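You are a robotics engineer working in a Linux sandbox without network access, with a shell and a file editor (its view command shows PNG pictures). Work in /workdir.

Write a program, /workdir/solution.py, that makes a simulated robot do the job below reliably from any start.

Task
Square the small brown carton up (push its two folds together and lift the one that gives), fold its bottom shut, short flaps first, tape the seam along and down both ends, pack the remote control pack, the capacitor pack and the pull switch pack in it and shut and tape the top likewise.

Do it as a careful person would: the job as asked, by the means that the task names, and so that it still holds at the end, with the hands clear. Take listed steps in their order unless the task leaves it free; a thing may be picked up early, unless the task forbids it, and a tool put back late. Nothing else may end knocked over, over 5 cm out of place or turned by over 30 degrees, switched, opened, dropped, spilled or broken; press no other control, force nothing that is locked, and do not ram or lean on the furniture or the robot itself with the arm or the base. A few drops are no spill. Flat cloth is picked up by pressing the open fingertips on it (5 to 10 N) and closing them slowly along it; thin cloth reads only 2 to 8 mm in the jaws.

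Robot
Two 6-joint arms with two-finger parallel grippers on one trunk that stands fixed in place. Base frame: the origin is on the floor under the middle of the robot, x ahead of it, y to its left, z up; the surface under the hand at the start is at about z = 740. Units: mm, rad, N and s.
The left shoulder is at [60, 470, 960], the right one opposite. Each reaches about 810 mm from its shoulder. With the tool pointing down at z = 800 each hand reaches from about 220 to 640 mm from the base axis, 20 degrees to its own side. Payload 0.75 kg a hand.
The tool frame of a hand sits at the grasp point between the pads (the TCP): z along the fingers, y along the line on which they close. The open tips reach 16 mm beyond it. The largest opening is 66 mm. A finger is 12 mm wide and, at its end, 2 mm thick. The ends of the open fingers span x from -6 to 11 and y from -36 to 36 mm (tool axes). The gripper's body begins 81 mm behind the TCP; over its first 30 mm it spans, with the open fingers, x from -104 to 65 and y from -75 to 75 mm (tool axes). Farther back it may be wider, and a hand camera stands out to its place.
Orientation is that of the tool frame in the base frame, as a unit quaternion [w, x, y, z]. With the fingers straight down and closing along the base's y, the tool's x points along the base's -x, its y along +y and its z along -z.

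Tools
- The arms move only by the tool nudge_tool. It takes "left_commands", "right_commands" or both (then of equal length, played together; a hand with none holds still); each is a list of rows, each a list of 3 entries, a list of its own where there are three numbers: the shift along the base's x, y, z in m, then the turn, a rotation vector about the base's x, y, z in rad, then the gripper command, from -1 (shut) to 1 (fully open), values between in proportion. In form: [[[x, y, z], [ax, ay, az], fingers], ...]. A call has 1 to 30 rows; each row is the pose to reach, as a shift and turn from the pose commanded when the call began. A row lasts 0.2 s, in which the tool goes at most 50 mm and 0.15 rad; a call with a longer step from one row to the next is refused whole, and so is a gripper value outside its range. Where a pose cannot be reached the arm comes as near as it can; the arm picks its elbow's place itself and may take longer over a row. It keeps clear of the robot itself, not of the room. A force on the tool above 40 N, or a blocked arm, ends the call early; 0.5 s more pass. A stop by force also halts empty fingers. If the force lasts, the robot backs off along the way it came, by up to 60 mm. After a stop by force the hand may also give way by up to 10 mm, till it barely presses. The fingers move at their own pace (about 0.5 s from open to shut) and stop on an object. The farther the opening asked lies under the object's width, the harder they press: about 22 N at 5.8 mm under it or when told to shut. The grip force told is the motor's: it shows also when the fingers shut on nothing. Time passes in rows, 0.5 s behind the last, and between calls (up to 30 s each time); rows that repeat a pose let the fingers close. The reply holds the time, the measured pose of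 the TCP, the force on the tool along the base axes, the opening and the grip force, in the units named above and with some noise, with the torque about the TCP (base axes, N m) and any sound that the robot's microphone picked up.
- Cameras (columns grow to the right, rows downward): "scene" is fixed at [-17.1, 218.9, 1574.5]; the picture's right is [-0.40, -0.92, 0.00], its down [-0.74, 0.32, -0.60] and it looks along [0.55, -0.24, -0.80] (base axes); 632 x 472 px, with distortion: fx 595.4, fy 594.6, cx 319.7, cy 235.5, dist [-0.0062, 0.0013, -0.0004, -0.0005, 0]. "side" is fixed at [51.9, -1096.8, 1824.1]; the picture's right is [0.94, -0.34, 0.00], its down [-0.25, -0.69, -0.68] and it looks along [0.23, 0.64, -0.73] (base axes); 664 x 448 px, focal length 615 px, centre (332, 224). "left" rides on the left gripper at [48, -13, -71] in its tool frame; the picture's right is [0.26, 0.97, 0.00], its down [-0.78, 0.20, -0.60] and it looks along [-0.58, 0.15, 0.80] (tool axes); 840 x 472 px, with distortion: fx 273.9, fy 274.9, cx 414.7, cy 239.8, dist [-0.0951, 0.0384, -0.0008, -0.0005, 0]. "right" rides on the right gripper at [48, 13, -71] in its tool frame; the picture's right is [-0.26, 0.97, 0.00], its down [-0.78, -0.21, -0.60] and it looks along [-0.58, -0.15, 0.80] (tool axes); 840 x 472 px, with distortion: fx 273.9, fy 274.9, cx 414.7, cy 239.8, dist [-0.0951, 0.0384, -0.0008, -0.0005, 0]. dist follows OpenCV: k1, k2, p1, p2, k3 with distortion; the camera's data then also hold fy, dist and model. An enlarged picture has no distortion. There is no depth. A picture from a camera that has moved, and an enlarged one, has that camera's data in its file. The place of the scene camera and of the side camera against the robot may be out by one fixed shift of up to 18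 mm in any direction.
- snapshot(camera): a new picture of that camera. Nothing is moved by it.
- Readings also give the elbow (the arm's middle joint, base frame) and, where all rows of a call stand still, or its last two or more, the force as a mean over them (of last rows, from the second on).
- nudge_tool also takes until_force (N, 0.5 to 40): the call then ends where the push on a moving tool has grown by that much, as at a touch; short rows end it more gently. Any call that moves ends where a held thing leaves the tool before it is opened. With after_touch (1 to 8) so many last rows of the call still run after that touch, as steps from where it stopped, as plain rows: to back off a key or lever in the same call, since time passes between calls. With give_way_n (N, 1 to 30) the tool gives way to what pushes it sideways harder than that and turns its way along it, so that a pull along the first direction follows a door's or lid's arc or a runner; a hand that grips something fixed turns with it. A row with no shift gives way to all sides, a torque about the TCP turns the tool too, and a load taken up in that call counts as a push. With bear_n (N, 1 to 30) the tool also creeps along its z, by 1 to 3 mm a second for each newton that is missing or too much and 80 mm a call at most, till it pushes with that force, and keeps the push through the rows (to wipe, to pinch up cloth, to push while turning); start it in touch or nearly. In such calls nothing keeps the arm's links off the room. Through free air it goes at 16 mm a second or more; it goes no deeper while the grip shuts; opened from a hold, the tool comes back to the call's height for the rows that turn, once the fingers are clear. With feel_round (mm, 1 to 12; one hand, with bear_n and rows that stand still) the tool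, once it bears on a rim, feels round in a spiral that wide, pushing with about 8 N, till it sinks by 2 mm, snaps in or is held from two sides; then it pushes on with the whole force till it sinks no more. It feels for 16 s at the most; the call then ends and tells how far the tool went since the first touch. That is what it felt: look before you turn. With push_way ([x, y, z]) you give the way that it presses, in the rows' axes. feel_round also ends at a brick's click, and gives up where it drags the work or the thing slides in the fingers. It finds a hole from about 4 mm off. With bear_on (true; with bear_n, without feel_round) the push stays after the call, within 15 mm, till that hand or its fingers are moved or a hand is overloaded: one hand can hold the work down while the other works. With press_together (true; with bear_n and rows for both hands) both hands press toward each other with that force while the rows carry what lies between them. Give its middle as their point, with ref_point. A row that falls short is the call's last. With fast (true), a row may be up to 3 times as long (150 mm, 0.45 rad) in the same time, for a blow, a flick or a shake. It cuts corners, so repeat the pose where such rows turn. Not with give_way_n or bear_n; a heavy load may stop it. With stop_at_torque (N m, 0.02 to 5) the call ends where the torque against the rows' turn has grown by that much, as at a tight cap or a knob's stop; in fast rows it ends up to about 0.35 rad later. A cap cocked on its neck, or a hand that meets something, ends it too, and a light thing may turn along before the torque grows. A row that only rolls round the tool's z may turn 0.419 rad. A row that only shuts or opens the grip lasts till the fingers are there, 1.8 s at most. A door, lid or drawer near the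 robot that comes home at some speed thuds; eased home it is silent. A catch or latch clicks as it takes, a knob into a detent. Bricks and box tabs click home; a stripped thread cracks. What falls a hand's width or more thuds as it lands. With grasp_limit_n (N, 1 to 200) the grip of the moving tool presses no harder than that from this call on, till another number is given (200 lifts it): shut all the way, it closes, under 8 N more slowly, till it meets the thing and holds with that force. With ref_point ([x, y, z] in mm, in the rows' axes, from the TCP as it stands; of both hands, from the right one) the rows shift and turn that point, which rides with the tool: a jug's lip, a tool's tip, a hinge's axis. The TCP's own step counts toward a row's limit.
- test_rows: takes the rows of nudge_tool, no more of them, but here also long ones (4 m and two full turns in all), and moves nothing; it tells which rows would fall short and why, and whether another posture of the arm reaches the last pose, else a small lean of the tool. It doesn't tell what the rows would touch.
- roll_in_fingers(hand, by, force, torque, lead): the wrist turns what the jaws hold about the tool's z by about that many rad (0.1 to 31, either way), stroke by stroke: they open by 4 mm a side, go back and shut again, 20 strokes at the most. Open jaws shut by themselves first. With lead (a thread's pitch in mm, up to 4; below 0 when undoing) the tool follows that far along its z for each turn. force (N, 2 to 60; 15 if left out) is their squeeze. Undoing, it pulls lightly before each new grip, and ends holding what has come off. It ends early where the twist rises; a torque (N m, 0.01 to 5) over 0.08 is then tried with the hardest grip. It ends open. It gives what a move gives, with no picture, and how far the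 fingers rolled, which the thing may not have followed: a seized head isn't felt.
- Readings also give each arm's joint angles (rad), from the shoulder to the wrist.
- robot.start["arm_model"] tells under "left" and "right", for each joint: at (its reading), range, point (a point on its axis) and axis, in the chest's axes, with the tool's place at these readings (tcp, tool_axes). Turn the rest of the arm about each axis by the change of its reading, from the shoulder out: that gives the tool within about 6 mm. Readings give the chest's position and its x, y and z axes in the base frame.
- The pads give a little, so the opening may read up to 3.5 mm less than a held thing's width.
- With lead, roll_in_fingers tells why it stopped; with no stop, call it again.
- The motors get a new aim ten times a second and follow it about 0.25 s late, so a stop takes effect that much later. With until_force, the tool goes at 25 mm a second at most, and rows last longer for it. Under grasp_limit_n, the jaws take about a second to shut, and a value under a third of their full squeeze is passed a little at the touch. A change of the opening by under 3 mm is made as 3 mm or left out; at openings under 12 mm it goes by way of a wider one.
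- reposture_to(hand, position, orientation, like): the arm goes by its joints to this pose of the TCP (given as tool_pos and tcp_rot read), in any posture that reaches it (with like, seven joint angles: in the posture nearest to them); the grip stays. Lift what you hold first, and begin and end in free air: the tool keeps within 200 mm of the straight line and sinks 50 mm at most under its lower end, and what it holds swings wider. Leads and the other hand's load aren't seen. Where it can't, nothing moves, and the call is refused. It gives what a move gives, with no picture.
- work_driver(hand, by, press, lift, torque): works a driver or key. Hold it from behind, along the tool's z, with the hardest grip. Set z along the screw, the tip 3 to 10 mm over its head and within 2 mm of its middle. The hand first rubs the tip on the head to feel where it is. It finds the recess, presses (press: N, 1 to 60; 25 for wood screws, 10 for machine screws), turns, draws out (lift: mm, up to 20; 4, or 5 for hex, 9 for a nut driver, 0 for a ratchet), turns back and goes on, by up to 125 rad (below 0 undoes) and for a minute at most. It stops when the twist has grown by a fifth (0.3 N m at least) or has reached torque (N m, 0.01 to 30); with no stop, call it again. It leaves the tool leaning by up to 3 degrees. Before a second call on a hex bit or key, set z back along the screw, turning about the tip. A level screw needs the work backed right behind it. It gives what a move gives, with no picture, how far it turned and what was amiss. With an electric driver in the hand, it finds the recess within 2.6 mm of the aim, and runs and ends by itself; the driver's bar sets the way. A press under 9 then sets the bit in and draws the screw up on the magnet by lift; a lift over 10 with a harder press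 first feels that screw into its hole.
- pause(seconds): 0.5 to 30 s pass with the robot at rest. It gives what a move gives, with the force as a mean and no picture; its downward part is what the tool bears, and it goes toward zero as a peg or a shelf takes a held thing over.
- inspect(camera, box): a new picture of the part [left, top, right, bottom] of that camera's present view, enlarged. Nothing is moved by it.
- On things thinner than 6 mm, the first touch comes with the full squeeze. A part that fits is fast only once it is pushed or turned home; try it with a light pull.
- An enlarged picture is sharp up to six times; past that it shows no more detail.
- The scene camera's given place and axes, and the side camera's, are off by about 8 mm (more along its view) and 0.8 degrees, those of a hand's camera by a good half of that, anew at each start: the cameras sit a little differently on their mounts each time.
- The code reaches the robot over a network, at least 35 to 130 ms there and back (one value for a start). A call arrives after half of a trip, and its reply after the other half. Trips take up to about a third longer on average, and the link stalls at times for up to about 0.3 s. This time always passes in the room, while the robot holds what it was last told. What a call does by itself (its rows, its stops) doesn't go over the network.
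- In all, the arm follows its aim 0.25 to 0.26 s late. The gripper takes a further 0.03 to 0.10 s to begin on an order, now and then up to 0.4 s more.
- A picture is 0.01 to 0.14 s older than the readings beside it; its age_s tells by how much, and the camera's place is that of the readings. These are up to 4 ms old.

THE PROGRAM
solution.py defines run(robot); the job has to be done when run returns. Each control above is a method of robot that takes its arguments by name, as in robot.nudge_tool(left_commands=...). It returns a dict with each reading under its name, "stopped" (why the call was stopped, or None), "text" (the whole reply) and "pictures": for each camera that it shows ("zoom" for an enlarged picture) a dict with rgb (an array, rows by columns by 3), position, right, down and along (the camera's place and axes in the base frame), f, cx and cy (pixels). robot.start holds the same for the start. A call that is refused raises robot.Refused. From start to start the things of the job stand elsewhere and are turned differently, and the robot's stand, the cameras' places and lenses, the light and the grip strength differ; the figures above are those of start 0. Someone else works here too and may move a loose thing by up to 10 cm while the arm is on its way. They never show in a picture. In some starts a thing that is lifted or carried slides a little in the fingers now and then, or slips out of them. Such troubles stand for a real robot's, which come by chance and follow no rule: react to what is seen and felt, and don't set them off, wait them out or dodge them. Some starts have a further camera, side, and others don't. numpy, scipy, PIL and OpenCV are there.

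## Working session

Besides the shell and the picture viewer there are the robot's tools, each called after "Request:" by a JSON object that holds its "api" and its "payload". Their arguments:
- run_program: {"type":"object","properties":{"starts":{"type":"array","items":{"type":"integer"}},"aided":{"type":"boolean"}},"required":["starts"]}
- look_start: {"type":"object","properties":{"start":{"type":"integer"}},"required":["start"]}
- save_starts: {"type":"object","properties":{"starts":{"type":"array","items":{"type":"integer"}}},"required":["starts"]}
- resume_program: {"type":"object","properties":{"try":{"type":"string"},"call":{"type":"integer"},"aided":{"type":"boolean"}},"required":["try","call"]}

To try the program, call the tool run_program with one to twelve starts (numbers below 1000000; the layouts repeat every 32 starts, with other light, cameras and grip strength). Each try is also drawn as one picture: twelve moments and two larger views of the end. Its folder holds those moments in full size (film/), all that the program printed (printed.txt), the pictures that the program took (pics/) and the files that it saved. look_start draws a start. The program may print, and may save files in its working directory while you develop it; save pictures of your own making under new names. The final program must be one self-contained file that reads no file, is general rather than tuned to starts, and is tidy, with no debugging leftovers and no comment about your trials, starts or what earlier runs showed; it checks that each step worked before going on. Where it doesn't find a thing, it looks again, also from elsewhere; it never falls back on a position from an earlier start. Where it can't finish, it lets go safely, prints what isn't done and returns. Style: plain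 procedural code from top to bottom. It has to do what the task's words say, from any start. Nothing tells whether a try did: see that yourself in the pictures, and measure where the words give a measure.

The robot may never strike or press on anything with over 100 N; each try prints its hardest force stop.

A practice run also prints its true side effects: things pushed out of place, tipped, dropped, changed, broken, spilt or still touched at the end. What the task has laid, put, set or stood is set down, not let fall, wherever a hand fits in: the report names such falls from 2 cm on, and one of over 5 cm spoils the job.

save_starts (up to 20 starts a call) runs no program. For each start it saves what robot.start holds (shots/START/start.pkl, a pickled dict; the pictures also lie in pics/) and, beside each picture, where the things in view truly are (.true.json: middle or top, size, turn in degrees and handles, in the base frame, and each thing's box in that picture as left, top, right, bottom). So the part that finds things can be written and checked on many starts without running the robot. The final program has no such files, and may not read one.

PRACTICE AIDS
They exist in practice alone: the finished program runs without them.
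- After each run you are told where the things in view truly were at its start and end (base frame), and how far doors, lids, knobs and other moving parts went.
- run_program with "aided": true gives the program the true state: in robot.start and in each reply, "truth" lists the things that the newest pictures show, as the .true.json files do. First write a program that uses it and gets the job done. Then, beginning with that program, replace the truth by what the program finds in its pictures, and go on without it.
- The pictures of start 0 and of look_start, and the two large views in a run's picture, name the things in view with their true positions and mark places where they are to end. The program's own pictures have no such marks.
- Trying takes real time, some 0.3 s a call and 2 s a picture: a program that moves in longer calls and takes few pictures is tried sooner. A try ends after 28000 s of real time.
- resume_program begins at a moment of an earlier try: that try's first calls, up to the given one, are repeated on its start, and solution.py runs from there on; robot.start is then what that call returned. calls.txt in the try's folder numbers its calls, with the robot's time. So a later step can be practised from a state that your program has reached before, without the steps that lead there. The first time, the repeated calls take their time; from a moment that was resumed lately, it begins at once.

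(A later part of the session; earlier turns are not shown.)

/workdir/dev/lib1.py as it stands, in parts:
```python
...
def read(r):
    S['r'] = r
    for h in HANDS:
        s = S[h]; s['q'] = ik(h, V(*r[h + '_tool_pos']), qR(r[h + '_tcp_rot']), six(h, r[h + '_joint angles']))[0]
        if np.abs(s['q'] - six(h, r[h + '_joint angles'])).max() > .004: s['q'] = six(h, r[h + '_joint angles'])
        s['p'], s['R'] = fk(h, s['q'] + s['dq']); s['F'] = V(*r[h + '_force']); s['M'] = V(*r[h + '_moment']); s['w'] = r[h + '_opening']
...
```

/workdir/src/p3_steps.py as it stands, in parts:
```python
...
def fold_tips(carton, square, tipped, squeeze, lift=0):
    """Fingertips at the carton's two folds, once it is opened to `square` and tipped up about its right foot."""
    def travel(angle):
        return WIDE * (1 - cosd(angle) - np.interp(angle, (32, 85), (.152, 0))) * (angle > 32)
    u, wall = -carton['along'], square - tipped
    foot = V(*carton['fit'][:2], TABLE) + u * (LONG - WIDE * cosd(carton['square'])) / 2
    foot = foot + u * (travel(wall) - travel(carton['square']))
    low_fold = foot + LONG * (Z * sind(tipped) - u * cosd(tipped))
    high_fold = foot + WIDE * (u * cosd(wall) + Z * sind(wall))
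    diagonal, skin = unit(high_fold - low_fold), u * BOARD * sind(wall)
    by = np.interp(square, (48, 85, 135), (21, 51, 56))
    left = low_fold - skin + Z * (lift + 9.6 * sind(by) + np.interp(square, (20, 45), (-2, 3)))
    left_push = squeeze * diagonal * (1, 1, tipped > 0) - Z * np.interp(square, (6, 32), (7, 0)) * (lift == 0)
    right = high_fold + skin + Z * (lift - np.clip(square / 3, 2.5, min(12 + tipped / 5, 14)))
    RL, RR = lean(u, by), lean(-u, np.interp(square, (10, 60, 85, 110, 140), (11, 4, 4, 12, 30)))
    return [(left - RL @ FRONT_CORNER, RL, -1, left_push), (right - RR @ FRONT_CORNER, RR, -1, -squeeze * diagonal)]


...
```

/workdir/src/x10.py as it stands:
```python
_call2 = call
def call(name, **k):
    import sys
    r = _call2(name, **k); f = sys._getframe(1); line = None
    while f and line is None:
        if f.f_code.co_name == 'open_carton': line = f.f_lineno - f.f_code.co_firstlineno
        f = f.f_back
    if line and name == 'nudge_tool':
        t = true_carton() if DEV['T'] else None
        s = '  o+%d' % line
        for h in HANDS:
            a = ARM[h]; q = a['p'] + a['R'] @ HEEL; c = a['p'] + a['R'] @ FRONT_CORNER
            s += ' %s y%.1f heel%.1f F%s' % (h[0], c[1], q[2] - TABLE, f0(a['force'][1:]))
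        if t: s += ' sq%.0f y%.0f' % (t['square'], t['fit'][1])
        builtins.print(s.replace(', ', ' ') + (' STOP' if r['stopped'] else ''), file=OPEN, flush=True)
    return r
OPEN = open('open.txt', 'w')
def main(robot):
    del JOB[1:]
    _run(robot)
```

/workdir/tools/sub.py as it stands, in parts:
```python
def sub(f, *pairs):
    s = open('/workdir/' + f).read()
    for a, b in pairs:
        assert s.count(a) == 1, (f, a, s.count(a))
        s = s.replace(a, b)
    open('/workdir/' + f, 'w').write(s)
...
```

Request:
{"api": "run_program", "payload": {"starts": [165,136,152,162], "aided": true}}

```text
start 165: the program ran to its end; ended at 204 s after 108 calls; force stops 1, the hardest at 40 N; side effects: none; picture: runs/113_start165/film.png
truly, at the start (base frame, mm): small brown carton middle [325.0, 88.0, 742.0], turned -89.0 degrees; remote control pack middle [506.0, -50.0, 755.0], turned -89.0 degrees; small brown carton inside top [281.0, 87.0, 818.0], turned -89.0 degrees; capacitor pack middle [541.0, -272.0, 759.0], turned -97.0 degrees; pull switch pack middle [444.0, -271.0, 757.0], turned -91.0 degrees; small brown carton right wall middle [328.0, -98.0, 744.0], turned to 2.0 degrees (shut 90.0, open 0.0); small brown carton back wall middle [327.0, -62.0, 751.0], turned to 178.0 degrees (shut 90.0, open 0.0); small brown carton right bottom flap middle [243.0, -99.0, 744.0], turned to -0.0 degrees (shut 90.0, open 0.0); small brown carton back bottom flap middle [238.0, -63.0, 751.0], turned to 0.0 degrees (shut 90.0, open 0.0); small brown carton left bottom flap middle [240.0, 122.0, 748.0], turned to 0.0 degrees (shut 90.0, open 0.0); small brown carton right top flap middle [412.0, -96.0, 744.0], turned to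 -0.0 degrees (shut 90.0, open 0.0); small brown carton left wall middle [325.0, 123.0, 748.0], turned to 2.0 degrees (shut 90.0, open 0.0); small brown carton back top flap middle [416.0, -61.0, 751.0], turned to 0.0 degrees (shut 90.0, open 0.0); small brown carton front bottom flap middle [236.0, 86.0, 742.0], turned to 0.0 degrees (shut 90.0, open 0.0); small brown carton left top flap middle [410.0, 124.0, 748.0], turned to 0.0 degrees (shut 90.0, open 0.0); small brown carton front top flap middle [414.0, 89.0, 742.0], turned to 0.0 degrees (shut 90.0, open 0.0)
truly, at the end (base frame, mm): small brown carton middle [322.0, -57.0, 742.0], turned -83.0 degrees; remote control pack middle [506.0, -50.0, 755.0], turned -89.0 degrees; small brown carton inside top [277.0, -62.0, 818.0], turned -83.0 degrees; capacitor pack middle [541.0, -272.0, 759.0], turned -97.0 degrees; pull switch pack middle [444.0, -271.0, 757.0], turned -91.0 degrees; small brown carton right wall middle [335.0, -165.0, 819.0], turned to 92.2 degrees (shut 90.0, open 0.0); small brown carton right bottom flap middle [251.0, -175.0, 819.0], turned to 0.4 degrees (shut 90.0, open 0.0); red tape gun middle [336.0, 307.0, 769.0], turned 7.0 degrees; small brown carton right top flap middle [419.0, -154.0, 818.0], turned to 0.8 degrees (shut 90.0, open 0.0); small brown carton back wall middle [321.0, -51.0, 895.0], turned to 87.8 degrees (shut 90.0, open 0.0); small brown carton back bottom flap middle [233.0, -62.0, 895.0], turned to 0.3 degrees (shut 90.0, open 0.0); small brown carton back top flap middle [409.0, -40.0, 896.0], turned to -0.6 degrees (shut 90.0, open 0.0); small brown carton left top flap middle [392.0, 67.0, 819.0], turned to 0.5 degrees (shut 90.0, open 0.0); small brown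 carton left wall middle [308.0, 57.0, 819.0], turned to 92.2 degrees (shut 90.0, open 0.0); small brown carton left bottom flap middle [223.0, 46.0, 819.0], turned to 0.3 degrees (shut 90.0, open 0.0); small brown carton front bottom flap middle [233.0, -68.0, 742.0], turned to 0.8 degrees (shut 90.0, open 0.0)
truly, parts that move: small brown carton right wall turns from 90 (shut) to 0 (open) degrees: 2 at the start, 2 to 135 on the way, 92.2 at the end; small brown carton back wall turns from 90 (shut) to 0 (open) degrees: 178 at the start, 45 to 178 on the way, 87.8 at the end; small brown carton right bottom flap turns from 90 (shut) to 0 (open) degrees: -0 at the start, -0 to 0.4 on the way, 0.4 at the end; small brown carton back bottom flap turns from 90 (shut) to 0 (open) degrees: 0 at the start, 0 to 0.3 on the way, 0.3 at the end; small brown carton left bottom flap turns from 90 (shut) to 0 (open) degrees: 0 at the start, 0 to 0.3 on the way, 0.3 at the end; small brown carton right top flap turns from 90 (shut) to 0 (open) degrees: -0 at the start, -0 to 0.9 on the way, 0.8 at the end; small brown carton left wall turns from 90 (shut) to 0 (open) degrees: 2 at the start, 2 to 135 on the way, 92.2 at the end; small brown carton back top flap turns from 90 (shut) to 0 (open) degrees: 0 at the start, -0.6 to 0 on the way, -0.6 at the end

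start 136: the program ran to its end; ended at 214 s after 104 calls; force stops 0; side effects: none; picture: runs/113_start136/film.png
truly, at the start (base frame, mm): small brown carton middle [417.0, 63.0, 742.0], turned -98.0 degrees; remote control pack middle [571.0, -67.0, 755.0], turned -87.0 degrees; small brown carton inside top [373.0, 69.0, 818.0], turned -98.0 degrees; capacitor pack middle [565.0, -237.0, 759.0], turned -79.0 degrees; pull switch pack middle [446.0, -290.0, 757.0], turned -82.0 degrees; small brown carton right wall middle [391.0, -120.0, 744.0], turned to 2.0 degrees (shut 90.0, open 0.0); small brown carton back wall middle [396.0, -85.0, 751.0], turned to 178.0 degrees (shut 90.0, open 0.0); small brown carton right bottom flap middle [307.0, -108.0, 744.0], turned to -0.0 degrees (shut 90.0, open 0.0); small brown carton right top flap middle [476.0, -131.0, 744.0], turned to -0.0 degrees (shut 90.0, open 0.0); small brown carton back bottom flap middle [308.0, -73.0, 751.0], turned to 0.0 degrees (shut 90.0, open 0.0); small brown carton back top flap middle [484.0, -97.0, 751.0], turned to 0.0 degrees (shut 90.0, open 0.0); small brown carton left bottom flap middle [337.0, 110.0, 748.0], turned to 0.0 degrees (shut 90.0, open 0.0); small brown carton front bottom flap middle [329.0, 76.0, 742.0], turned to 0.0 degrees (shut 90.0, open 0.0); small brown carton left wall middle [421.0, 98.0, 748.0], turned to 2.0 degrees (shut 90.0, open 0.0); small brown carton left top flap middle [506.0, 87.0, 748.0], turned to 0.0 degrees (shut 90.0, open 0.0); small brown carton front top flap middle [505.0, 51.0, 742.0], turned to 0.0 degrees (shut 90.0, open 0.0)
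truly, at the end (base frame, mm): small brown carton middle [332.0, -42.0, 742.0], turned -91.0 degrees; remote control pack middle [571.0, -67.0, 755.0], turned -87.0 degrees; small brown carton inside top [287.0, -41.0, 818.0], turned -91.0 degrees; capacitor pack middle [565.0, -237.0, 759.0], turned -79.0 degrees; pull switch pack middle [446.0, -290.0, 757.0], turned -82.0 degrees; small brown carton right wall middle [330.0, -150.0, 819.0], turned to 92.5 degrees (shut 90.0, open 0.0); small brown carton right top flap middle [415.0, -152.0, 819.0], turned to -0.0 degrees (shut 90.0, open 0.0); red tape gun middle [424.0, 331.0, 769.0], turned 0.0 degrees; small brown carton right bottom flap middle [245.0, -148.0, 819.0], turned to -0.0 degrees (shut 90.0, open 0.0); small brown carton back wall middle [332.0, -35.0, 895.0], turned to 87.5 degrees (shut 90.0, open 0.0); small brown carton back top flap middle [421.0, -36.0, 895.0], turned to 0.0 degrees (shut 90.0, open 0.0); small brown carton back bottom flap middle [243.0, -33.0, 895.0], turned to 0.0 degrees (shut 90.0, open 0.0); small brown carton left wall middle [334.0, 74.0, 819.0], turned to 92.5 degrees (shut 90.0, open 0.0); small brown carton left top flap middle [419.0, 72.0, 819.0], turned to 0.0 degrees (shut 90.0, open 0.0); small brown carton left bottom flap middle [249.0, 75.0, 819.0], turned to 0.0 degrees (shut 90.0, open 0.0); small brown carton front top flap middle [421.0, -43.0, 742.0], turned to 0.0 degrees (shut 90.0, open 0.0)
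truly, parts that move: small brown carton right wall turns from 90 (shut) to 0 (open) degrees: 2 at the start, 2 to 135 on the way, 92.5 at the end; small brown carton back wall turns from 90 (shut) to 0 (open) degrees: 178 at the start, 45 to 178 on the way, 87.5 at the end; small brown carton right bottom flap turns from 90 (shut) to 0 (open) degrees: -0 at the start, -0 to -0 on the way, -0 at the end; small brown carton right top flap turns from 90 (shut) to 0 (open) degrees: -0 at the start, -0 to -0 on the way, -0 at the end; small brown carton back bottom flap turns from 90 (shut) to 0 (open) degrees: 0 at the start, 0 to 0 on the way, 0 at the end; small brown carton back top flap turns from 90 (shut) to 0 (open) degrees: 0 at the start, 0 to 0 on the way, 0 at the end; small brown carton left bottom flap turns from 90 (shut) to 0 (open) degrees: 0 at the start, 0 to 0 on the way, 0 at the end; small brown carton front bottom flap turns from 90 (shut) to 0 (open) degrees: 0 at the start, 0 to 0 on the way, 0 at the end

start 152: the program ran to its end; ended at 200 s after 108 calls; force stops 0; side effects: none; picture: runs/113_start152/film.png
truly, at the start (base frame, mm): small brown carton middle [378.0, 115.0, 742.0], turned -90.0 degrees; remote control pack middle [573.0, -40.0, 755.0], turned -91.0 degrees; small brown carton inside top [333.0, 115.0, 818.0], turned -90.0 degrees; capacitor pack middle [573.0, -215.0, 759.0], turned -88.0 degrees; pull switch pack middle [483.0, -225.0, 757.0], turned -91.0 degrees; small brown carton left wall middle [378.0, 150.0, 748.0], turned to 2.0 degrees (shut 90.0, open 0.0); small brown carton left bottom flap middle [293.0, 150.0, 748.0], turned to 0.0 degrees (shut 90.0, open 0.0); small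 brown carton left top flap middle [463.0, 150.0, 748.0], turned to 0.0 degrees (shut 90.0, open 0.0); small brown carton front bottom flap middle [289.0, 115.0, 742.0], turned to 0.0 degrees (shut 90.0, open 0.0); small brown carton front top flap middle [467.0, 115.0, 742.0], turned to 0.0 degrees (shut 90.0, open 0.0); red tape gun middle [418.0, 355.0, 769.0], turned 10.0 degrees; small brown carton back bottom flap middle [289.0, -35.0, 751.0], turned to 0.0 degrees (shut 90.0, open 0.0); small brown carton back wall middle [378.0, -35.0, 751.0], turned to 178.0 degrees (shut 90.0, open 0.0); small brown carton back top flap middle [467.0, -35.0, 751.0], turned to 0.0 degrees (shut 90.0, open 0.0); carton leaflet middle [738.0, 60.0, 873.0], turned -90.0 degrees
truly, at the end (base frame, mm): small brown carton middle [373.0, -10.0, 742.0], turned -89.0 degrees; remote control pack middle [573.0, -40.0, 755.0], turned -91.0 degrees; small brown carton inside top [328.0, -11.0, 818.0], turned -89.0 degrees; capacitor pack middle [573.0, -215.0, 759.0], turned -88.0 degrees; pull switch pack middle [483.0, -225.0, 757.0], turned -91.0 degrees; small brown carton right wall middle [375.0, -119.0, 819.0], turned to 92.2 degrees (shut 90.0, open 0.0); small brown carton right bottom flap middle [290.0, -121.0, 819.0], turned to 0.4 degrees (shut 90.0, open 0.0); red tape gun middle [418.0, 355.0, 769.0], turned 10.0 degrees; small brown carton left wall middle [370.0, 105.0, 819.0], turned to 92.2 degrees (shut 90.0, open 0.0); small brown carton right top flap middle [460.0, -117.0, 818.0], turned to 0.6 degrees (shut 90.0, open 0.0); small brown carton left bottom flap middle [285.0, 103.0, 819.0], turned to -0.7 degrees (shut 90.0, open 0.0); small brown carton left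 top flap middle [455.0, 107.0, 819.0], turned to -0.6 degrees (shut 90.0, open 0.0); small brown carton back wall middle [373.0, -4.0, 895.0], turned to 87.8 degrees (shut 90.0, open 0.0); small brown carton back bottom flap middle [284.0, -6.0, 895.0], turned to -0.1 degrees (shut 90.0, open 0.0); small brown carton back top flap middle [462.0, -2.0, 896.0], turned to -0.4 degrees (shut 90.0, open 0.0); blue plug middle [604.0, -458.0, 746.0], turned 179.0 degrees
truly, parts that move: small brown carton left wall turns from 90 (shut) to 0 (open) degrees: 2 at the start, 2 to 135 on the way, 92.2 at the end; small brown carton left bottom flap turns from 90 (shut) to 0 (open) degrees: 0 at the start, -0.7 to 0 on the way, -0.7 at the end; small brown carton left top flap turns from 90 (shut) to 0 (open) degrees: 0 at the start, -0.6 to 0 on the way, -0.6 at the end; small brown carton front bottom flap turns from 90 (shut) to 0 (open) degrees: 0 at the start, 0 to 0.7 on the way, 0.7 at the end; small brown carton front top flap turns from 90 (shut) to 0 (open) degrees: 0 at the start, 0 to 0.8 on the way, 0.7 at the end; small brown carton back bottom flap turns from 90 (shut) to 0 (open) degrees: 0 at the start, -0.1 to 0 on the way, -0.1 at the end; small brown carton back wall turns from 90 (shut) to 0 (open) degrees: 178 at the start, 45 to 178 on the way, 87.8 at the end; small brown carton back top flap turns from 90 (shut) to 0 (open) degrees: 0 at the start, -0.4 to 0 on the way, -0.4 at the end

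start 162: the program ran to its end; ended at 212 s after 104 calls; force stops 0; side effects: none; picture: runs/113_start162/film.png
truly, at the start (base frame, mm): remote control pack middle [560.0, -170.0, 755.0], turned -112.0 degrees; small brown carton inside top [349.0, 31.0, 818.0], turned -92.0 degrees; capacitor pack middle [584.0, -300.0, 759.0], turned -99.0 degrees; pull switch pack middle [496.0, -300.0, 757.0], turned -83.0 degrees; small brown carton left bottom flap middle [310.0, 68.0, 748.0], turned to 0.0 degrees (shut 90.0, open 0.0); small brown carton left wall middle [395.0, 64.0, 748.0], turned to 2.0 degrees (shut 90.0, open 0.0); small brown carton front bottom flap middle [304.0, 33.0, 742.0], turned to 0.0 degrees (shut 90.0, open 0.0); small brown carton left top flap middle [480.0, 61.0, 748.0], turned to 0.0 degrees (shut 90.0, open 0.0); small brown carton front top flap middle [482.0, 26.0, 742.0], turned to 0.0 degrees (shut 90.0, open 0.0); small brown carton back bottom flap middle [298.0, -117.0, 751.0], turned to 0.0 degrees (shut 90.0, open 0.0); small brown carton back wall middle [387.0, -120.0, 751.0], turned to 178.0 degrees (shut 90.0, open 0.0); red tape gun middle [404.0, 278.0, 769.0], turned 25.0 degrees; small brown carton back top flap middle [475.0, -124.0, 751.0], turned to 0.0 degrees (shut 90.0, open 0.0); small brown carton right top flap middle [470.0, -159.0, 744.0], turned to -0.0 degrees (shut 90.0, open 0.0)
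truly, at the end (base frame, mm): small brown carton middle [364.0, -120.0, 742.0], turned -90.0 degrees; remote control pack middle [560.0, -170.0, 755.0], turned -112.0 degrees; small brown carton inside top [320.0, -121.0, 818.0], turned -90.0 degrees; capacitor pack middle [584.0, -300.0, 759.0], turned -99.0 degrees; pull switch pack middle [497.0, -301.0, 757.0], turned -83.0 degrees; small brown carton right wall middle [365.0, -229.0, 819.0], turned to 92.5 degrees (shut 90.0, open 0.0); small brown carton right bottom flap middle [280.0, -229.0, 819.0], turned to -0.0 degrees (shut 90.0, open 0.0); small brown carton back wall middle [364.0, -114.0, 895.0], turned to 87.5 degrees (shut 90.0, open 0.0); small brown carton back bottom flap middle [275.0, -114.0, 895.0], turned to 0.0 degrees (shut 90.0, open 0.0); small brown carton right top flap middle [449.0, -229.0, 819.0], turned to 0.1 degrees (shut 90.0, open 0.0); small brown carton back top flap middle [453.0, -113.0, 895.0], turned to 0.0 degrees (shut 90.0, open 0.0); red tape gun middle [404.0, 278.0, 769.0], turned 25.0 degrees; small brown carton front bottom flap middle [275.0, -121.0, 742.0], turned to 0.0 degrees (shut 90.0, open 0.0); small brown carton front top flap middle [453.0, -120.0, 742.0], turned to -0.0 degrees (shut 90.0, open 0.0); small brown carton left wall middle [364.0, -5.0, 819.0], turned to 92.5 degrees (shut 90.0, open 0.0); small brown carton left bottom flap middle [279.0, -5.0, 819.0], turned to 0.0 degrees (shut 90.0, open 0.0)
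truly, parts that move: small brown carton left bottom flap turns from 90 (shut) to 0 (open) degrees: 0 at the start, 0 to 0 on the way, 0 at the end; small brown carton left wall turns from 90 (shut) to 0 (open) degrees: 2 at the start, 2 to 135 on the way, 92.5 at the end; small brown carton front bottom flap turns from 90 (shut) to 0 (open) degrees: 0 at the start, 0 to 0 on the way, 0 at the end; small brown carton left top flap turns from 90 (shut) to 0 (open) degrees: 0 at the start, 0 to 0 on the way, 0 at the end; small brown carton front top flap turns from 90 (shut) to 0 (open) degrees: 0 at the start, 0 to 0 on the way, -0 at the end; small brown carton back bottom flap turns from 90 (shut) to 0 (open) degrees: 0 at the start, 0 to 0 on the way, 0 at the end; small brown carton back wall turns from 90 (shut) to 0 (open) degrees: 178 at the start, 45 to 178 on the way, 87.5 at the end; small brown carton back top flap turns from 90 (shut) to 0 (open) degrees: 0 at the start, 0 to 0 on the way, 0 at the end
```

```bash
cd /workdir; for r in 165 136 152 162; do echo == $r; grep -vE "^  o\+(9|10|11) " runs/113_start$r/open.txt | cut -c3- | head -n 19 | grep -vE "^o\+(28|30)"; grep -E "While|carton \[" runs/113_start$r/log.txt | cut -c1-110; done
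```

```text
== 165
o+15 l y188.0 heel6.5 F[1 3] r y-200.2 heel6.2 F[0 2] sq2 y-5
o+15 l y188.8 heel1.2 F[10 21] r y-200.3 heel1.2 F[-6 20] sq2 y-5
o+16 l y188.7 heel1.5 F[4 22] r y-200.9 heel1.4 F[1 -4] sq2 y-5
o+20 l y188.9 heel1.1 F[3 20] r y-182.3 heel3.3 F[-14 9] sq2 y4
o+21 l y188.7 heel1.3 F[26 4] r y-182.5 heel3.1 F[-23 -4] sq2 y4
o+25 l y189.9 heel1.2 F[10 -4] r y-166.0 heel69.5 F[-16 1] sq28 y13
o+25 l y139.0 heel2.6 F[15 2] r y-175.2 heel121.6 F[-10 6] sq54 y-18
o+25 l y109.2 heel2.0 F[1 3] r y-177.1 heel138.4 F[-1 1] sq67 y-34 STOP
o+16 l y213.2 heel0.9 F[11 19] r y-161.6 heel47.6 F[1 3] sq23 y26
o+20 l y212.8 heel1.2 F[8 16] r y-146.9 heel49.4 F[-13 4] sq23 y35
o+21 l y212.5 heel1.5 F[23 0] r y-144.9 heel53.3 F[-22 5] sq25 y36
o+25 l y214.0 heel1.2 F[8 -6] r y-134.1 heel73.9 F[-13 3] sq34 y42
o+25 l y157.7 heel4.3 F[13 3] r y-145.7 heel122.7 F[-8 6] sq60 y8
o+25 l y77.7 heel6.1 F[7 3] r y-151.9 heel142.6 F[2 6] sq91 y-33
o+31 l y112.4 heel125.3 F[-4 -4] r y-228.4 heel257.5 F[1 -2] sq92 y-52
    carton [311 -4 90 2 1 2 -3 0] m0.92
While trying to square the carton up: an arm was stopped: stopped in row 7 (left hand): the force on the tool 
    carton [310 27 97 22 0 4 6 -3] m0.95
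    carton [323 -51 98 93 -2 4 -2 3] m0.84
== 136
o+15 l y249.3 heel7.0 F[2 2] r y-138.8 heel6.0 F[0 2] sq2 y56
o+15 l y248.8 heel1.6 F[10 21] r y-139.1 heel-2.0 F[-1 8] sq2 y56
o+16 l y248.9 heel1.1 F[-2 14] r y-139.7 heel1.5 F[3 -4] sq2 y56
o+20 l y250.6 heel1.2 F[0 15] r y-121.5 heel4.2 F[-14 4] sq2 y66
o+21 l y250.9 heel1.8 F[26 2] r y-120.7 heel4.6 F[-21 -2] sq2 y67
o+25 l y253.4 heel1.5 F[12 -3] r y-103.7 heel66.5 F[-14 0] sq28 y76
o+25 l y201.0 heel3.2 F[15 2] r y-113.9 heel119.8 F[-9 6] sq55 y44
o+25 l y120.6 heel4.1 F[11 3] r y-119.3 heel149.8 F[-1 15] sq86 y1
o+31 l y150.6 heel124.7 F[-2 -3] r y-197.0 heel254.1 F[1 -3] sq82 y-27
o+16 l y100.7 heel3.0 F[2 3] r y-158.8 heel135.4 F[0 3] sq82 y-27
o+20 l y100.4 heel3.1 F[3 3] r y-133.3 heel136.5 F[-4 0] sq90 y-14
o+21 l y94.5 heel5.7 F[1 -1] r y-134.5 heel132.8 F[0 0] sq92 y-17
o+25 l y89.5 heel5.2 F[3 2] r y-136.4 heel133.7 F[5 -1] sq93 y-21
o+31 l y130.9 heel117.8 F[0 -4] r y-214.5 heel258.1 F[0 -4] sq93 y-37
    carton [317 57 91 3 -1 2 6 -10] m0.86 | off [-2 1 0 1 -1 2 6 -10] dz 0
    carton [329 -26 88 83 -2 5 -5 -1] m0.72
    carton [329 -36 89 90 -1 1 2 6] m0.77
== 152
o+15 l y265.1 heel4.6 F[1 3] r y-122.9 heel6.3 F[-2 3] sq2 y72
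o+15 l y263.5 heel1.4 F[3 10] r y-122.2 heel0.6 F[-8 9] sq2 y72
o+16 l y263.6 heel1.4 F[-1 14] r y-122.2 heel0.7 F[-3 2] sq2 y72
o+20 l y263.8 heel1.4 F[0 12] r y-106.5 heel0.6 F[-16 11] sq2 y80
o+21 l y263.8 heel1.5 F[24 -1] r y-106.1 heel1.1 F[-24 -1] sq2 y81
o+25 l y268.2 heel1.4 F[13 -3] r y-96.2 heel65.0 F[-18 1] sq13 y88
o+25 l y230.6 heel1.9 F[29 9] r y-122.5 heel112.7 F[-22 3] sq20 y56
o+15 l y258.6 heel6.2 F[0 2] r y-123.7 heel5.9 F[0 2] sq2 y68
o+15 l y258.9 heel1.5 F[9 25] r y-123.3 heel0.3 F[-4 8] sq2 y68
o+16 l y258.9 heel1.6 F[1 18] r y-123.4 heel0.6 F[-2 0] sq2 y68
o+20 l y259.4 heel1.4 F[3 18] r y-110.9 heel0.6 F[-18 10] sq2 y76
o+21 l y259.3 heel1.7 F[25 5] r y-110.5 heel0.7 F[-25 -1] sq2 y76
o+25 l y260.8 heel1.5 F[10 -3] r y-93.3 heel67.3 F[-16 1] sq30 y85
o+25 l y209.6 heel3.1 F[13 2] r y-101.6 heel119.8 F[-10 5] sq57 y56
o+25 l y125.2 heel5.1 F[6 2] r y-105.5 heel142.5 F[2 8] sq91 y14
o+31 l y160.6 heel121.7 F[-1 -3] r y-180.7 heel255.8 F[0 -3] sq92 y-5
    carton [355 72 91 1 2 1 -2 1] m0.95
While trying to square the carton up: the fold did not give
    carton [371 69 91 1 2 1 0 0] m0.96
    carton [372 -5 91 92 0 2 -6 -1] m0.85
== 162
o+15 l y158.8 heel7.0 F[2 3] r y-227.0 heel4.6 F[-2 3] sq2 y-31
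o+15 l y158.6 heel1.4 F[8 12] r y-226.6 heel0.4 F[-4 13] sq2 y-31
o+16 l y158.4 heel1.7 F[-2 14] r y-226.2 heel1.4 F[4 -3] sq2 y-31
o+20 l y159.1 heel1.4 F[-1 15] r y-211.3 heel2.5 F[-12 6] sq2 y-25
o+21 l y160.4 heel1.9 F[23 3] r y-209.1 heel3.0 F[-24 -1] sq2 y-23
o+25 l y162.9 heel1.6 F[8 -4] r y-190.2 heel71.9 F[-15 1] sq30 y-13
o+25 l y110.4 heel2.9 F[14 2] r y-200.0 heel122.7 F[-9 5] sq55 y-44
o+25 l y33.1 heel3.0 F[12 2] r y-206.7 heel150.8 F[-1 12] sq85 y-86
o+31 l y61.6 heel123.2 F[-4 -4] r y-281.3 heel259.9 F[0 -3] sq82 y-107
o+16 l y23.8 heel4.1 F[4 3] r y-239.6 heel136.3 F[1 3] sq82 y-107
o+20 l y23.5 heel4.3 F[4 4] r y-213.7 heel135.8 F[-3 0] sq90 y-95
o+21 l y15.3 heel6.3 F[3 1] r y-213.5 heel134.9 F[1 1] sq90 y-96
o+25 l y7.2 heel7.0 F[4 4] r y-216.2 heel136.1 F[4 -1] sq89 y-99
o+31 l y50.5 heel119.0 F[-4 -3] r y-294.5 heel258.4 F[0 -4] sq84 y-110
    carton [354 -30 90 2 0 3 0 0] m0.94
    carton [361 -106 90 82 1 0 1 2] m0.93
    carton [362 -115 90 93 -2 0 3 4] m0.92 | off [-3 -5 -1 9 -2 0 3 4] dz 1
```

```bash
cd /workdir && grep open_carton runs/113_start152/trace.txt | sed -n 8,14p | cut -c1-170; cat src/dev0.py 2>/dev/null | head -60; cat tools/b.sh
```

```text
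66 108 open_carton+15 l[350 271 759] F[-4 3 10] w0 r[360 -127 758] F[-8 -8 9] w0 c[357 72 91 2 0 0 0 0] z746
67 109 open_carton+16 l[350 271 759] F[2 -1 14] w0 r[360 -127 758] F[-2 -3 2] w0 c[357 72 91 2 0 0 0 0] z746
68 111 open_carton+20 r[360 -111 758] F[-9 -16 11] w0 c[357 80 90 2 0 0 0 0] z746
69 113 open_carton+21 l[350 271 759] F[-4 24 -1] w0 r[364 -111 759] F[0 -24 -1] w0 c[360 81 91 2 0 0 0 0] z747
70 116 open_carton+25 l[349 275 759] F[4 13 -3] w0 r[368 -100 822] F[1 -18 1] w0 c[361 88 92 13 0 0 0 0] z778
71 118 open_carton+25 l[362 240 760] F[-8 29 9] w0 r[380 -125 869] F[0 -22 3] w0 c[373 56 92 20 0 0 0 0] z802
83 139 open_carton+9 l[333 258 1045] F[3 -1 0] w0 c[371 68 91 2 0 0 1 -1] z746
# ---- dev hooks (not in the final program)
import builtins, pickle, time, copy
LOG = open('log.txt', 'w')
def print(*a, **k): builtins.print(' '.join(str(x) for x in a).replace(', ', ' '), file=LOG, flush=True)
DEV = dict(n=0, T={}, seen=[], pics=[], clock=0, t0=time.time())
def _short(n): return n.replace('small brown carton', 'c').replace(' flap', '')
def _truth(r):
    if 'truth' in r:
        for t in r['truth']: DEV['T'][_short(t['name'])] = t
        DEV['seen'] = [_short(t['name']) for t in r['truth']]
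    if 'clock' in r: DEV['clock'] = r['clock']
_call = call
def call(name, **k):
    r = _call(name, **k); DEV['n'] += 1; _truth(r)
    if r.get('stopped'): print('   STOP', DEV['n'], str(r['stopped'])[:100])
    for l in r['text'].split('\n'):
        if l.startswith('heard') and l.replace('rip', '').replace('snap', '').strip(', ') != 'heard:': print('   ', DEV['n'], l)
    if name in ('snapshot', 'inspect'):
        pic = next(iter(r['pictures'].values()))
        DEV['pics'].append(dict(n=DEV['n'], cam=k['camera'], meta={a: b for a, b in pic.items() if a != 'rgb'}, arms=copy.deepcopy(ARM), T=dict(DEV['T']), seen=DEV['seen'], tag=DEV.get('tag'), step=DEV.get('step'), gauge=DEV.get('gauge'), state=copy.deepcopy({a: b for a, b in STATE.items() if a not in ('robot', 'views', 'troubles')})))
    return r
def dump(): pickle.dump(DEV['pics'], open('pics.pkl', 'wb'))
def mark(name):
    pickle.dump((ARM, {k: v for k, v in STATE.items() if k != 'robot'}, {k: v for k, v in DEV.items() if k != 'pics'}), open(name + '.pkl', 'wb')); dump()
    print('MARK', name, 'call', DEV['n'], 't', round(DEV['clock']), 'real', round(time.time() - DEV['t0']))
def resume(robot, f):
    a, s, d = pickle.load(open('/workdir/runs/' + f, 'rb'))
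    for h in HANDS: ARM[h].update(a[h])
    STATE.update(s, robot=robot); DEV.update(d, t0=time.time())
    if 'left_tool_pos' in robot.start: take_readings(robot.start)
def f0(v): return np.round(np.asarray(v, float)).astype(int).tolist()
def f1(v): return np.round(np.asarray(v, float), 1).tolist()
#!/bin/bash
# b.sh files... : dev build = src/p*.py + dev0 + files
cd /workdir; cat src/p[0-9]_*.py src/dev0.py "$@" > solution.py; python3 -m py_compile solution.py && echo ok
```

```bash
cd /workdir && python - <<'E'
exec(open('/workdir/tools/sub.py').read())
sub('src/p3_steps.py',
("np.clip(square / 3, 2.5, min(12 + tipped / 5, 14))", "np.clip(square / 3, 4, min(12 + tipped / 5, 14))"),
("by = np.interp(square, (48, 85, 135), (21, 51, 56))", "by = np.interp(square, (50, 85, 135), (24, 51, 56))"))
E
tools/b.sh src/dev1.py src/x10.py
cat > tools/op.sh <<'E'
#!/bin/bash
# op.sh RUN : compact opening traces
cd /workdir; for d in runs/$1_start*; do echo == $d; grep -E "^  o\+(15|20|21|25|31) " $d/open.txt | cut -c3- | sed -E 's/ y-?[0-9.]+//g' | sed -n '2,7p;9,14p' | tr '\n' '|'; echo; grep -E "While" $d/log.txt | cut -c1-110; done
E
chmod +x tools/op.sh
```

```text
ok
```

Request:
{"api": "run_program", "payload": {"starts": [148,152,165,162], "aided": true}}

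```text
start 148: the program ran to its end; ended at 162 s after 84 calls; force stops 0; side effects: none; picture: runs/114_start148/film.png
truly, at the start (base frame, mm): small brown carton middle [428.0, 215.0, 742.0], turned -90.0 degrees; remote control pack middle [623.0, 60.0, 755.0], turned -91.0 degrees; small brown carton inside top [383.0, 215.0, 818.0], turned -90.0 degrees; capacitor pack middle [623.0, -115.0, 759.0], turned -88.0 degrees; pull switch pack middle [533.0, -125.0, 757.0], turned -91.0 degrees; small brown carton left bottom flap middle [343.0, 250.0, 748.0], turned to 0.0 degrees (shut 90.0, open 0.0); small brown carton front bottom flap middle [339.0, 215.0, 742.0], turned to 0.0 degrees (shut 90.0, open 0.0); small brown carton left wall middle [428.0, 250.0, 748.0], turned to 2.0 degrees (shut 90.0, open 0.0); small brown carton back bottom flap middle [339.0, 65.0, 751.0], turned to 0.0 degrees (shut 90.0, open 0.0); small brown carton left top flap middle [513.0, 250.0, 748.0], turned to 0.0 degrees (shut 90.0, open 0.0); small brown carton front top flap middle [517.0, 215.0, 742.0], turned to 0.0 degrees (shut 90.0, open 0.0); small brown carton back wall middle [428.0, 65.0, 751.0], turned to 178.0 degrees (shut 90.0, open 0.0); small brown carton back top flap middle [517.0, 65.0, 751.0], turned to 0.0 degrees (shut 90.0, open 0.0); red tape gun middle [468.0, 455.0, 769.0], turned 10.0 degrees
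truly, at the end (base frame, mm): small brown carton middle [354.0, 6.0, 742.0], turned -88.0 degrees; remote control pack middle [623.0, 60.0, 755.0], turned -91.0 degrees; capacitor pack middle [623.0, -115.0, 759.0], turned -88.0 degrees; pull switch pack middle [533.0, -125.0, 757.0], turned -91.0 degrees; small brown carton left wall middle [350.0, 121.0, 819.0], turned to 92.1 degrees (shut 90.0, open 0.0); small brown carton left bottom flap middle [265.0, 118.0, 819.0], turned to 0.0 degrees (shut 90.0, open 0.0); small brown carton left top flap middle [435.0, 124.0, 819.0], turned to 0.0 degrees (shut 90.0, open 0.0); small brown carton right wall middle [358.0, -103.0, 819.0], turned to 92.1 degrees (shut 90.0, open 0.0); small brown carton right bottom flap middle [273.0, -106.0, 819.0], turned to 0.0 degrees (shut 90.0, open 0.0); small brown carton right top flap middle [443.0, -100.0, 819.0], turned to 0.0 degrees (shut 90.0, open 0.0); red tape gun middle [468.0, 455.0, 769.0], turned 10.0 degrees; small brown carton back wall middle [354.0, 12.0, 895.0], turned to 87.9 degrees (shut 90.0, open 0.0); small brown carton back bottom flap middle [265.0, 9.0, 895.0], turned to 0.0 degrees (shut 90.0, open 0.0); small brown carton back top flap middle [442.0, 15.0, 895.0], turned to 0.0 degrees (shut 90.0, open 0.0); blue plug middle [654.0, -358.0, 746.0], turned 179.0 degrees; small brown carton front bottom flap middle [265.0, 3.0, 742.0], turned to 0.1 degrees (shut 90.0, open 0.0)
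truly, parts that move: small brown carton left bottom flap turns from 90 (shut) to 0 (open) degrees: 0 at the start, 0 to 0 on the way, 0 at the end; small brown carton front bottom flap turns from 90 (shut) to 0 (open) degrees: 0 at the start, 0 to 0.1 on the way, 0.1 at the end; small brown carton left wall turns from 90 (shut) to 0 (open) degrees: 2 at the start, 2 to 135 on the way, 92.1 at the end; small brown carton back bottom flap turns from 90 (shut) to 0 (open) degrees: 0 at the start, 0 to 0 on the way, 0 at the end; small brown carton left top flap turns from 90 (shut) to 0 (open) degrees: 0 at the start, 0 to 0 on the way, 0 at the end; small brown carton front top flap turns from 90 (shut) to 0 (open) degrees: 0 at the start, 0 to 0.4 on the way, 0.3 at the end; small brown carton back wall turns from 90 (shut) to 0 (open) degrees: 178 at the start, 45 to 178 on the way, 87.9 at the end; small brown carton back top flap turns from 90 (shut) to 0 (open) degrees: 0 at the start, 0 to 0 on the way, 0 at the end

start 152: the program ran to its end; ended at 155 s after 83 calls; force stops 0; side effects: none; picture: runs/114_start152/film.png
truly, at the start (base frame, mm): small brown carton middle [378.0, 115.0, 742.0], turned -90.0 degrees; remote control pack middle [573.0, -40.0, 755.0], turned -91.0 degrees; small brown carton inside top [333.0, 115.0, 818.0], turned -90.0 degrees; capacitor pack middle [573.0, -215.0, 759.0], turned -88.0 degrees; pull switch pack middle [483.0, -225.0, 757.0], turned -91.0 degrees; small brown carton left wall middle [378.0, 150.0, 748.0], turned to 2.0 degrees (shut 90.0, open 0.0); small brown carton left bottom flap middle [293.0, 150.0, 748.0], turned to 0.0 degrees (shut 90.0, open 0.0); small brown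 carton left top flap middle [463.0, 150.0, 748.0], turned to 0.0 degrees (shut 90.0, open 0.0); small brown carton front bottom flap middle [289.0, 115.0, 742.0], turned to 0.0 degrees (shut 90.0, open 0.0); small brown carton front top flap middle [467.0, 115.0, 742.0], turned to 0.0 degrees (shut 90.0, open 0.0); red tape gun middle [418.0, 355.0, 769.0], turned 10.0 degrees; small brown carton back bottom flap middle [289.0, -35.0, 751.0], turned to 0.0 degrees (shut 90.0, open 0.0); small brown carton back wall middle [378.0, -35.0, 751.0], turned to 178.0 degrees (shut 90.0, open 0.0); small brown carton back top flap middle [467.0, -35.0, 751.0], turned to 0.0 degrees (shut 90.0, open 0.0); carton leaflet middle [738.0, 60.0, 873.0], turned -90.0 degrees
truly, at the end (base frame, mm): small brown carton middle [381.0, -44.0, 742.0], turned -91.0 degrees; remote control pack middle [573.0, -40.0, 755.0], turned -91.0 degrees; small brown carton inside top [336.0, -43.0, 818.0], turned -91.0 degrees; capacitor pack middle [573.0, -215.0, 759.0], turned -88.0 degrees; pull switch pack middle [483.0, -225.0, 757.0], turned -91.0 degrees; small brown carton right wall middle [379.0, -153.0, 819.0], turned to 92.1 degrees (shut 90.0, open 0.0); small brown carton right bottom flap middle [294.0, -151.0, 819.0], turned to -0.0 degrees (shut 90.0, open 0.0); red tape gun middle [418.0, 355.0, 769.0], turned 10.0 degrees; small brown carton right top flap middle [464.0, -155.0, 819.0], turned to -0.0 degrees (shut 90.0, open 0.0); small brown carton back wall middle [381.0, -39.0, 895.0], turned to 87.9 degrees (shut 90.0, open 0.0); small brown carton back bottom flap middle [292.0, -37.0, 895.0], turned to 0.0 degrees (shut 90.0, open 0.0); small brown carton back top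 flap middle [470.0, -40.0, 895.0], turned to 0.0 degrees (shut 90.0, open 0.0); small brown carton left bottom flap middle [298.0, 72.0, 819.0], turned to 0.0 degrees (shut 90.0, open 0.0); small brown carton left wall middle [383.0, 70.0, 819.0], turned to 92.1 degrees (shut 90.0, open 0.0); small brown carton left top flap middle [468.0, 69.0, 819.0], turned to 0.0 degrees (shut 90.0, open 0.0); small brown carton front bottom flap middle [292.0, -42.0, 742.0], turned to 0.0 degrees (shut 90.0, open 0.0)
truly, parts that move: small brown carton left wall turns from 90 (shut) to 0 (open) degrees: 2 at the start, 2 to 135 on the way, 92.1 at the end; small brown carton left bottom flap turns from 90 (shut) to 0 (open) degrees: 0 at the start, 0 to 0 on the way, 0 at the end; small brown carton left top flap turns from 90 (shut) to 0 (open) degrees: 0 at the start, 0 to 0 on the way, 0 at the end; small brown carton front bottom flap turns from 90 (shut) to 0 (open) degrees: 0 at the start, 0 to 0.1 on the way, 0 at the end; small brown carton front top flap turns from 90 (shut) to 0 (open) degrees: 0 at the start, 0 to 0.3 on the way, 0.2 at the end; small brown carton back bottom flap turns from 90 (shut) to 0 (open) degrees: 0 at the start, 0 to 0 on the way, 0 at the end; small brown carton back wall turns from 90 (shut) to 0 (open) degrees: 178 at the start, 45 to 178 on the way, 87.9 at the end; small brown carton back top flap turns from 90 (shut) to 0 (open) degrees: 0 at the start, 0 to 0 on the way, 0 at the end

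start 165: the program ran to its end; ended at 159 s after 83 calls; force stops 0; side effects: none; picture: runs/114_start165/film.png
truly, at the start (base frame, mm): small brown carton middle [325.0, 88.0, 742.0], turned -89.0 degrees; remote control pack middle [506.0, -50.0, 755.0], turned -89.0 degrees; small brown carton inside top [281.0, 87.0, 818.0], turned -89.0 degrees; capacitor pack middle [541.0, -272.0, 759.0], turned -97.0 degrees; pull switch pack middle [444.0, -271.0, 757.0], turned -91.0 degrees; small brown carton right wall middle [328.0, -98.0, 744.0], turned to 2.0 degrees (shut 90.0, open 0.0); small brown carton back wall middle [327.0, -62.0, 751.0], turned to 178.0 degrees (shut 90.0, open 0.0); small brown carton right bottom flap middle [243.0, -99.0, 744.0], turned to -0.0 degrees (shut 90.0, open 0.0); small brown carton back bottom flap middle [238.0, -63.0, 751.0], turned to 0.0 degrees (shut 90.0, open 0.0); small brown carton left bottom flap middle [240.0, 122.0, 748.0], turned to 0.0 degrees (shut 90.0, open 0.0); small brown carton right top flap middle [412.0, -96.0, 744.0], turned to -0.0 degrees (shut 90.0, open 0.0); small brown carton left wall middle [325.0, 123.0, 748.0], turned to 2.0 degrees (shut 90.0, open 0.0); small brown carton back top flap middle [416.0, -61.0, 751.0], turned to 0.0 degrees (shut 90.0, open 0.0); small brown carton front bottom flap middle [236.0, 86.0, 742.0], turned to 0.0 degrees (shut 90.0, open 0.0); small brown carton left top flap middle [410.0, 124.0, 748.0], turned to 0.0 degrees (shut 90.0, open 0.0); small brown carton front top flap middle [414.0, 89.0, 742.0], turned to 0.0 degrees (shut 90.0, open 0.0)
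truly, at the end (base frame, mm): small brown carton middle [308.0, -89.0, 742.0], turned -89.0 degrees; remote control pack middle [506.0, -50.0, 755.0], turned -89.0 degrees; small brown carton inside top [264.0, -89.0, 818.0], turned -89.0 degrees; capacitor pack middle [541.0, -272.0, 759.0], turned -97.0 degrees; pull switch pack middle [444.0, -271.0, 757.0], turned -91.0 degrees; small brown carton right wall middle [309.0, -198.0, 819.0], turned to 92.1 degrees (shut 90.0, open 0.0); small brown carton right top flap middle [394.0, -197.0, 819.0], turned to -0.0 degrees (shut 90.0, open 0.0); small brown carton right bottom flap middle [225.0, -199.0, 819.0], turned to -0.0 degrees (shut 90.0, open 0.0); red tape gun middle [336.0, 307.0, 769.0], turned 7.0 degrees; small brown carton back wall middle [308.0, -83.0, 895.0], turned to 87.9 degrees (shut 90.0, open 0.0); small brown carton back top flap middle [397.0, -82.0, 895.0], turned to 0.0 degrees (shut 90.0, open 0.0); small brown carton back bottom flap middle [219.0, -84.0, 895.0], turned to 0.0 degrees (shut 90.0, open 0.0); small brown carton left wall middle [307.0, 26.0, 819.0], turned to 92.1 degrees (shut 90.0, open 0.0); small brown carton left top flap middle [392.0, 27.0, 819.0], turned to 0.0 degrees (shut 90.0, open 0.0); small brown carton front top flap middle [397.0, -88.0, 742.0], turned to 0.5 degrees (shut 90.0, open 0.0); small brown carton front bottom flap middle [219.0, -90.0, 742.0], turned to 0.3 degrees (shut 90.0, open 0.0)
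truly, parts that move: small brown carton right wall turns from 90 (shut) to 0 (open) degrees: 2 at the start, 2 to 135 on the way, 92.1 at the end; small brown carton back wall turns from 90 (shut) to 0 (open) degrees: 178 at the start, 45 to 178 on the way, 87.9 at the end; small brown carton right bottom flap turns from 90 (shut) to 0 (open) degrees: -0 at the start, -0 to -0 on the way, -0 at the end; small brown carton back bottom flap turns from 90 (shut) to 0 (open) degrees: 0 at the start, 0 to 0 on the way, 0 at the end; small brown carton left bottom flap turns from 90 (shut) to 0 (open) degrees: 0 at the start, 0 to 0 on the way, 0 at the end; small brown carton right top flap turns from 90 (shut) to 0 (open) degrees: -0 at the start, -0 to -0 on the way, -0 at the end; small brown carton left wall turns from 90 (shut) to 0 (open) degrees: 2 at the start, 2 to 135 on the way, 92.1 at the end; small brown carton back top flap turns from 90 (shut) to 0 (open) degrees: 0 at the start, 0 to 0 on the way, 0 at the end

start 162: the program ran to its end; ended at 353 s after 197 calls; force stops 6, the hardest at 49 N; side effects: none; picture: runs/114_start162/film.png
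truly, at the start (base frame, mm): remote control pack middle [560.0, -170.0, 755.0], turned -112.0 degrees; small brown carton inside top [349.0, 31.0, 818.0], turned -92.0 degrees; capacitor pack middle [584.0, -300.0, 759.0], turned -99.0 degrees; pull switch pack middle [496.0, -300.0, 757.0], turned -83.0 degrees; small brown carton left bottom flap middle [310.0, 68.0, 748.0], turned to 0.0 degrees (shut 90.0, open 0.0); small brown carton left wall middle [395.0, 64.0, 748.0], turned to 2.0 degrees (shut 90.0, open 0.0); small brown carton front bottom flap middle [304.0, 33.0, 742.0], turned to 0.0 degrees (shut 90.0, open 0.0); small brown carton left top flap middle [480.0, 61.0, 748.0], turned to 0.0 degrees (shut 90.0, open 0.0); small brown carton front top flap middle [482.0, 26.0, 742.0], turned to 0.0 degrees (shut 90.0, open 0.0); small brown carton back bottom flap middle [298.0, -117.0, 751.0], turned to 0.0 degrees (shut 90.0, open 0.0); small brown carton back wall middle [387.0, -120.0, 751.0], turned to 178.0 degrees (shut 90.0, open 0.0); red tape gun middle [404.0, 278.0, 769.0], turned 25.0 degrees; small brown carton back top flap middle [475.0, -124.0, 751.0], turned to 0.0 degrees (shut 90.0, open 0.0); small brown carton right top flap middle [470.0, -159.0, 744.0], turned to -0.0 degrees (shut 90.0, open 0.0)
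truly, at the end (base frame, mm): small brown carton middle [371.0, -30.0, 742.0], turned -84.0 degrees; remote control pack middle [560.0, -170.0, 755.0], turned -112.0 degrees; small brown carton inside top [326.0, -34.0, 818.0], turned -84.0 degrees; capacitor pack middle [584.0, -300.0, 759.0], turned -99.0 degrees; pull switch pack middle [496.0, -300.0, 757.0], turned -83.0 degrees; small brown carton right bottom flap middle [298.0, -147.0, 819.0], turned to 0.1 degrees (shut 90.0, open 0.0); small brown carton right wall middle [383.0, -137.0, 819.0], turned to 92.4 degrees (shut 90.0, open 0.0); red tape gun middle [430.0, 233.0, 769.0], turned 19.0 degrees; small brown carton right top flap middle [467.0, -128.0, 819.0], turned to -0.0 degrees (shut 90.0, open 0.0); small brown carton back bottom flap middle [282.0, -33.0, 895.0], turned to 0.1 degrees (shut 90.0, open 0.0); small brown carton left wall middle [358.0, 85.0, 819.0], turned to 92.4 degrees (shut 90.0, open 0.0); small brown carton back wall middle [370.0, -23.0, 895.0], turned to 87.6 degrees (shut 90.0, open 0.0); small brown carton left top flap middle [442.0, 94.0, 819.0], turned to 0.0 degrees (shut 90.0, open 0.0); small brown carton left bottom flap middle [273.0, 75.0, 819.0], turned to 0.0 degrees (shut 90.0, open 0.0); small brown carton back top flap middle [458.0, -13.0, 895.0], turned to 0.3 degrees (shut 90.0, open 0.0); small brown carton front bottom flap middle [282.0, -39.0, 742.0], turned to 0.8 degrees (shut 90.0, open 0.0)
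truly, parts that move: small brown carton left bottom flap turns from 90 (shut) to 0 (open) degrees: 0 at the start, 0 to 0 on the way, 0 at the end; small brown carton left wall turns from 90 (shut) to 0 (open) degrees: 2 at the start, 2 to 135 on the way, 92.4 at the end; small brown carton front bottom flap turns from 90 (shut) to 0 (open) degrees: 0 at the start, 0 to 1 on the way, 0.8 at the end; small brown carton left top flap turns from 90 (shut) to 0 (open) degrees: 0 at the start, 0 to 0 on the way, 0 at the end; small brown carton front top flap turns from 90 (shut) to 0 (open) degrees: 0 at the start, 0 to 0.4 on the way, 0.3 at the end; small brown carton back bottom flap turns from 90 (shut) to 0 (open) degrees: 0 at the start, 0 to 0.1 on the way, 0.1 at the end; small brown carton back wall turns from 90 (shut) to 0 (open) degrees: 178 at the start, 45 to 178 on the way, 87.6 at the end; small brown carton back top flap turns from 90 (shut) to 0 (open) degrees: 0 at the start, 0 to 0.3 on the way, 0.3 at the end
```

```bash
cd /workdir && tools/op.sh 114
```

```text
== runs/114_start148
o+15 l heel1.1 F[8 23] r heel-0.2 F[-5 6] sq2|o+20 l heel1.4 F[3 24] r heel0.2 F[-13 8] sq2|o+21 l heel1.5 F[25 3] r heel0.5 F[-23 -2] sq2|o+25 l heel1.7 F[11 -3] r heel67.1 F[-14 0] sq30|o+25 l heel3.3 F[11 2] r heel120.6 F[-8 4] sq57|o+25 l heel5.7 F[6 2] r heel142.0 F[1 6] sq90|
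== runs/114_start152
o+15 l heel1.6 F[8 17] r heel0.4 F[-2 8] sq2|o+20 l heel1.6 F[2 17] r heel0.7 F[-12 9] sq2|o+21 l heel1.7 F[24 0] r heel0.9 F[-24 -2] sq2|o+25 l heel2.0 F[10 -5] r heel69.0 F[-13 1] sq31|o+25 l heel5.5 F[11 1] r heel121.5 F[-8 4] sq58|o+25 l heel7.2 F[6 3] r heel142.0 F[4 6] sq90|
== runs/114_start162
o+15 l heel2.7 F[8 12] r heel0.4 F[-5 13] sq2|o+20 l heel2.1 F[0 1] r heel0.8 F[-5 8] sq2 STOP|o+15 l heel7.2 F[3 3] r heel5.3 F[1 4] sq2|o+15 l heel2.3 F[10 17] r heel0.2 F[-3 13] sq2|o+20 l heel2.2 F[-2 14] r heel0.5 F[-17 13] sq2|o+21 l heel2.0 F[22 -2] r heel1.3 F[-21 -3] sq2|o+25 l heel4.5 F[13 2] r heel120.5 F[-8 4] sq57|o+25 l heel7.7 F[7 2] r heel142.4 F[1 6] sq91|o+20 l heel4.4 F[2 5] r heel135.9 F[-6 0] sq91|o+21 l heel5.8 F[2 -3] r heel132.1 F[2 4] sq92|o+25 l heel6.5 F[4 7] r heel132.3 F[5 -2] sq94|
While trying to square the carton up: an arm was stopped: stopped in row 7 (right hand): the force on the tool
While trying to square the carton up: an arm was stopped: stopped in row 21 (left hand): the force on the tool
While trying to square the carton up: an arm was stopped: stopped in row 9 (left hand): the force on the tool 
While trying to square the carton up: an arm was stopped: stopped in row 8 (left hand): the force on the tool 
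While trying to square the carton up: an arm was stopped: stopped in row 8 (left hand): the force on the tool 
While trying to square the carton up: an arm was stopped: stopped in row 19 (left hand): the force on the tool
== runs/114_start165
o+15 l heel1.4 F[6 10] r heel1.1 F[-4 16] sq2|o+20 l heel1.2 F[1 17] r heel2.2 F[-14 11] sq2|o+21 l heel1.3 F[22 -1] r heel2.1 F[-21 -4] sq2|o+25 l heel1.3 F[9 -6] r heel70.9 F[-14 1] sq32|o+25 l heel4.1 F[15 2] r heel121.5 F[-9 6] sq58|o+25 l heel6.8 F[8 2] r heel142.2 F[2 5] sq91|
```

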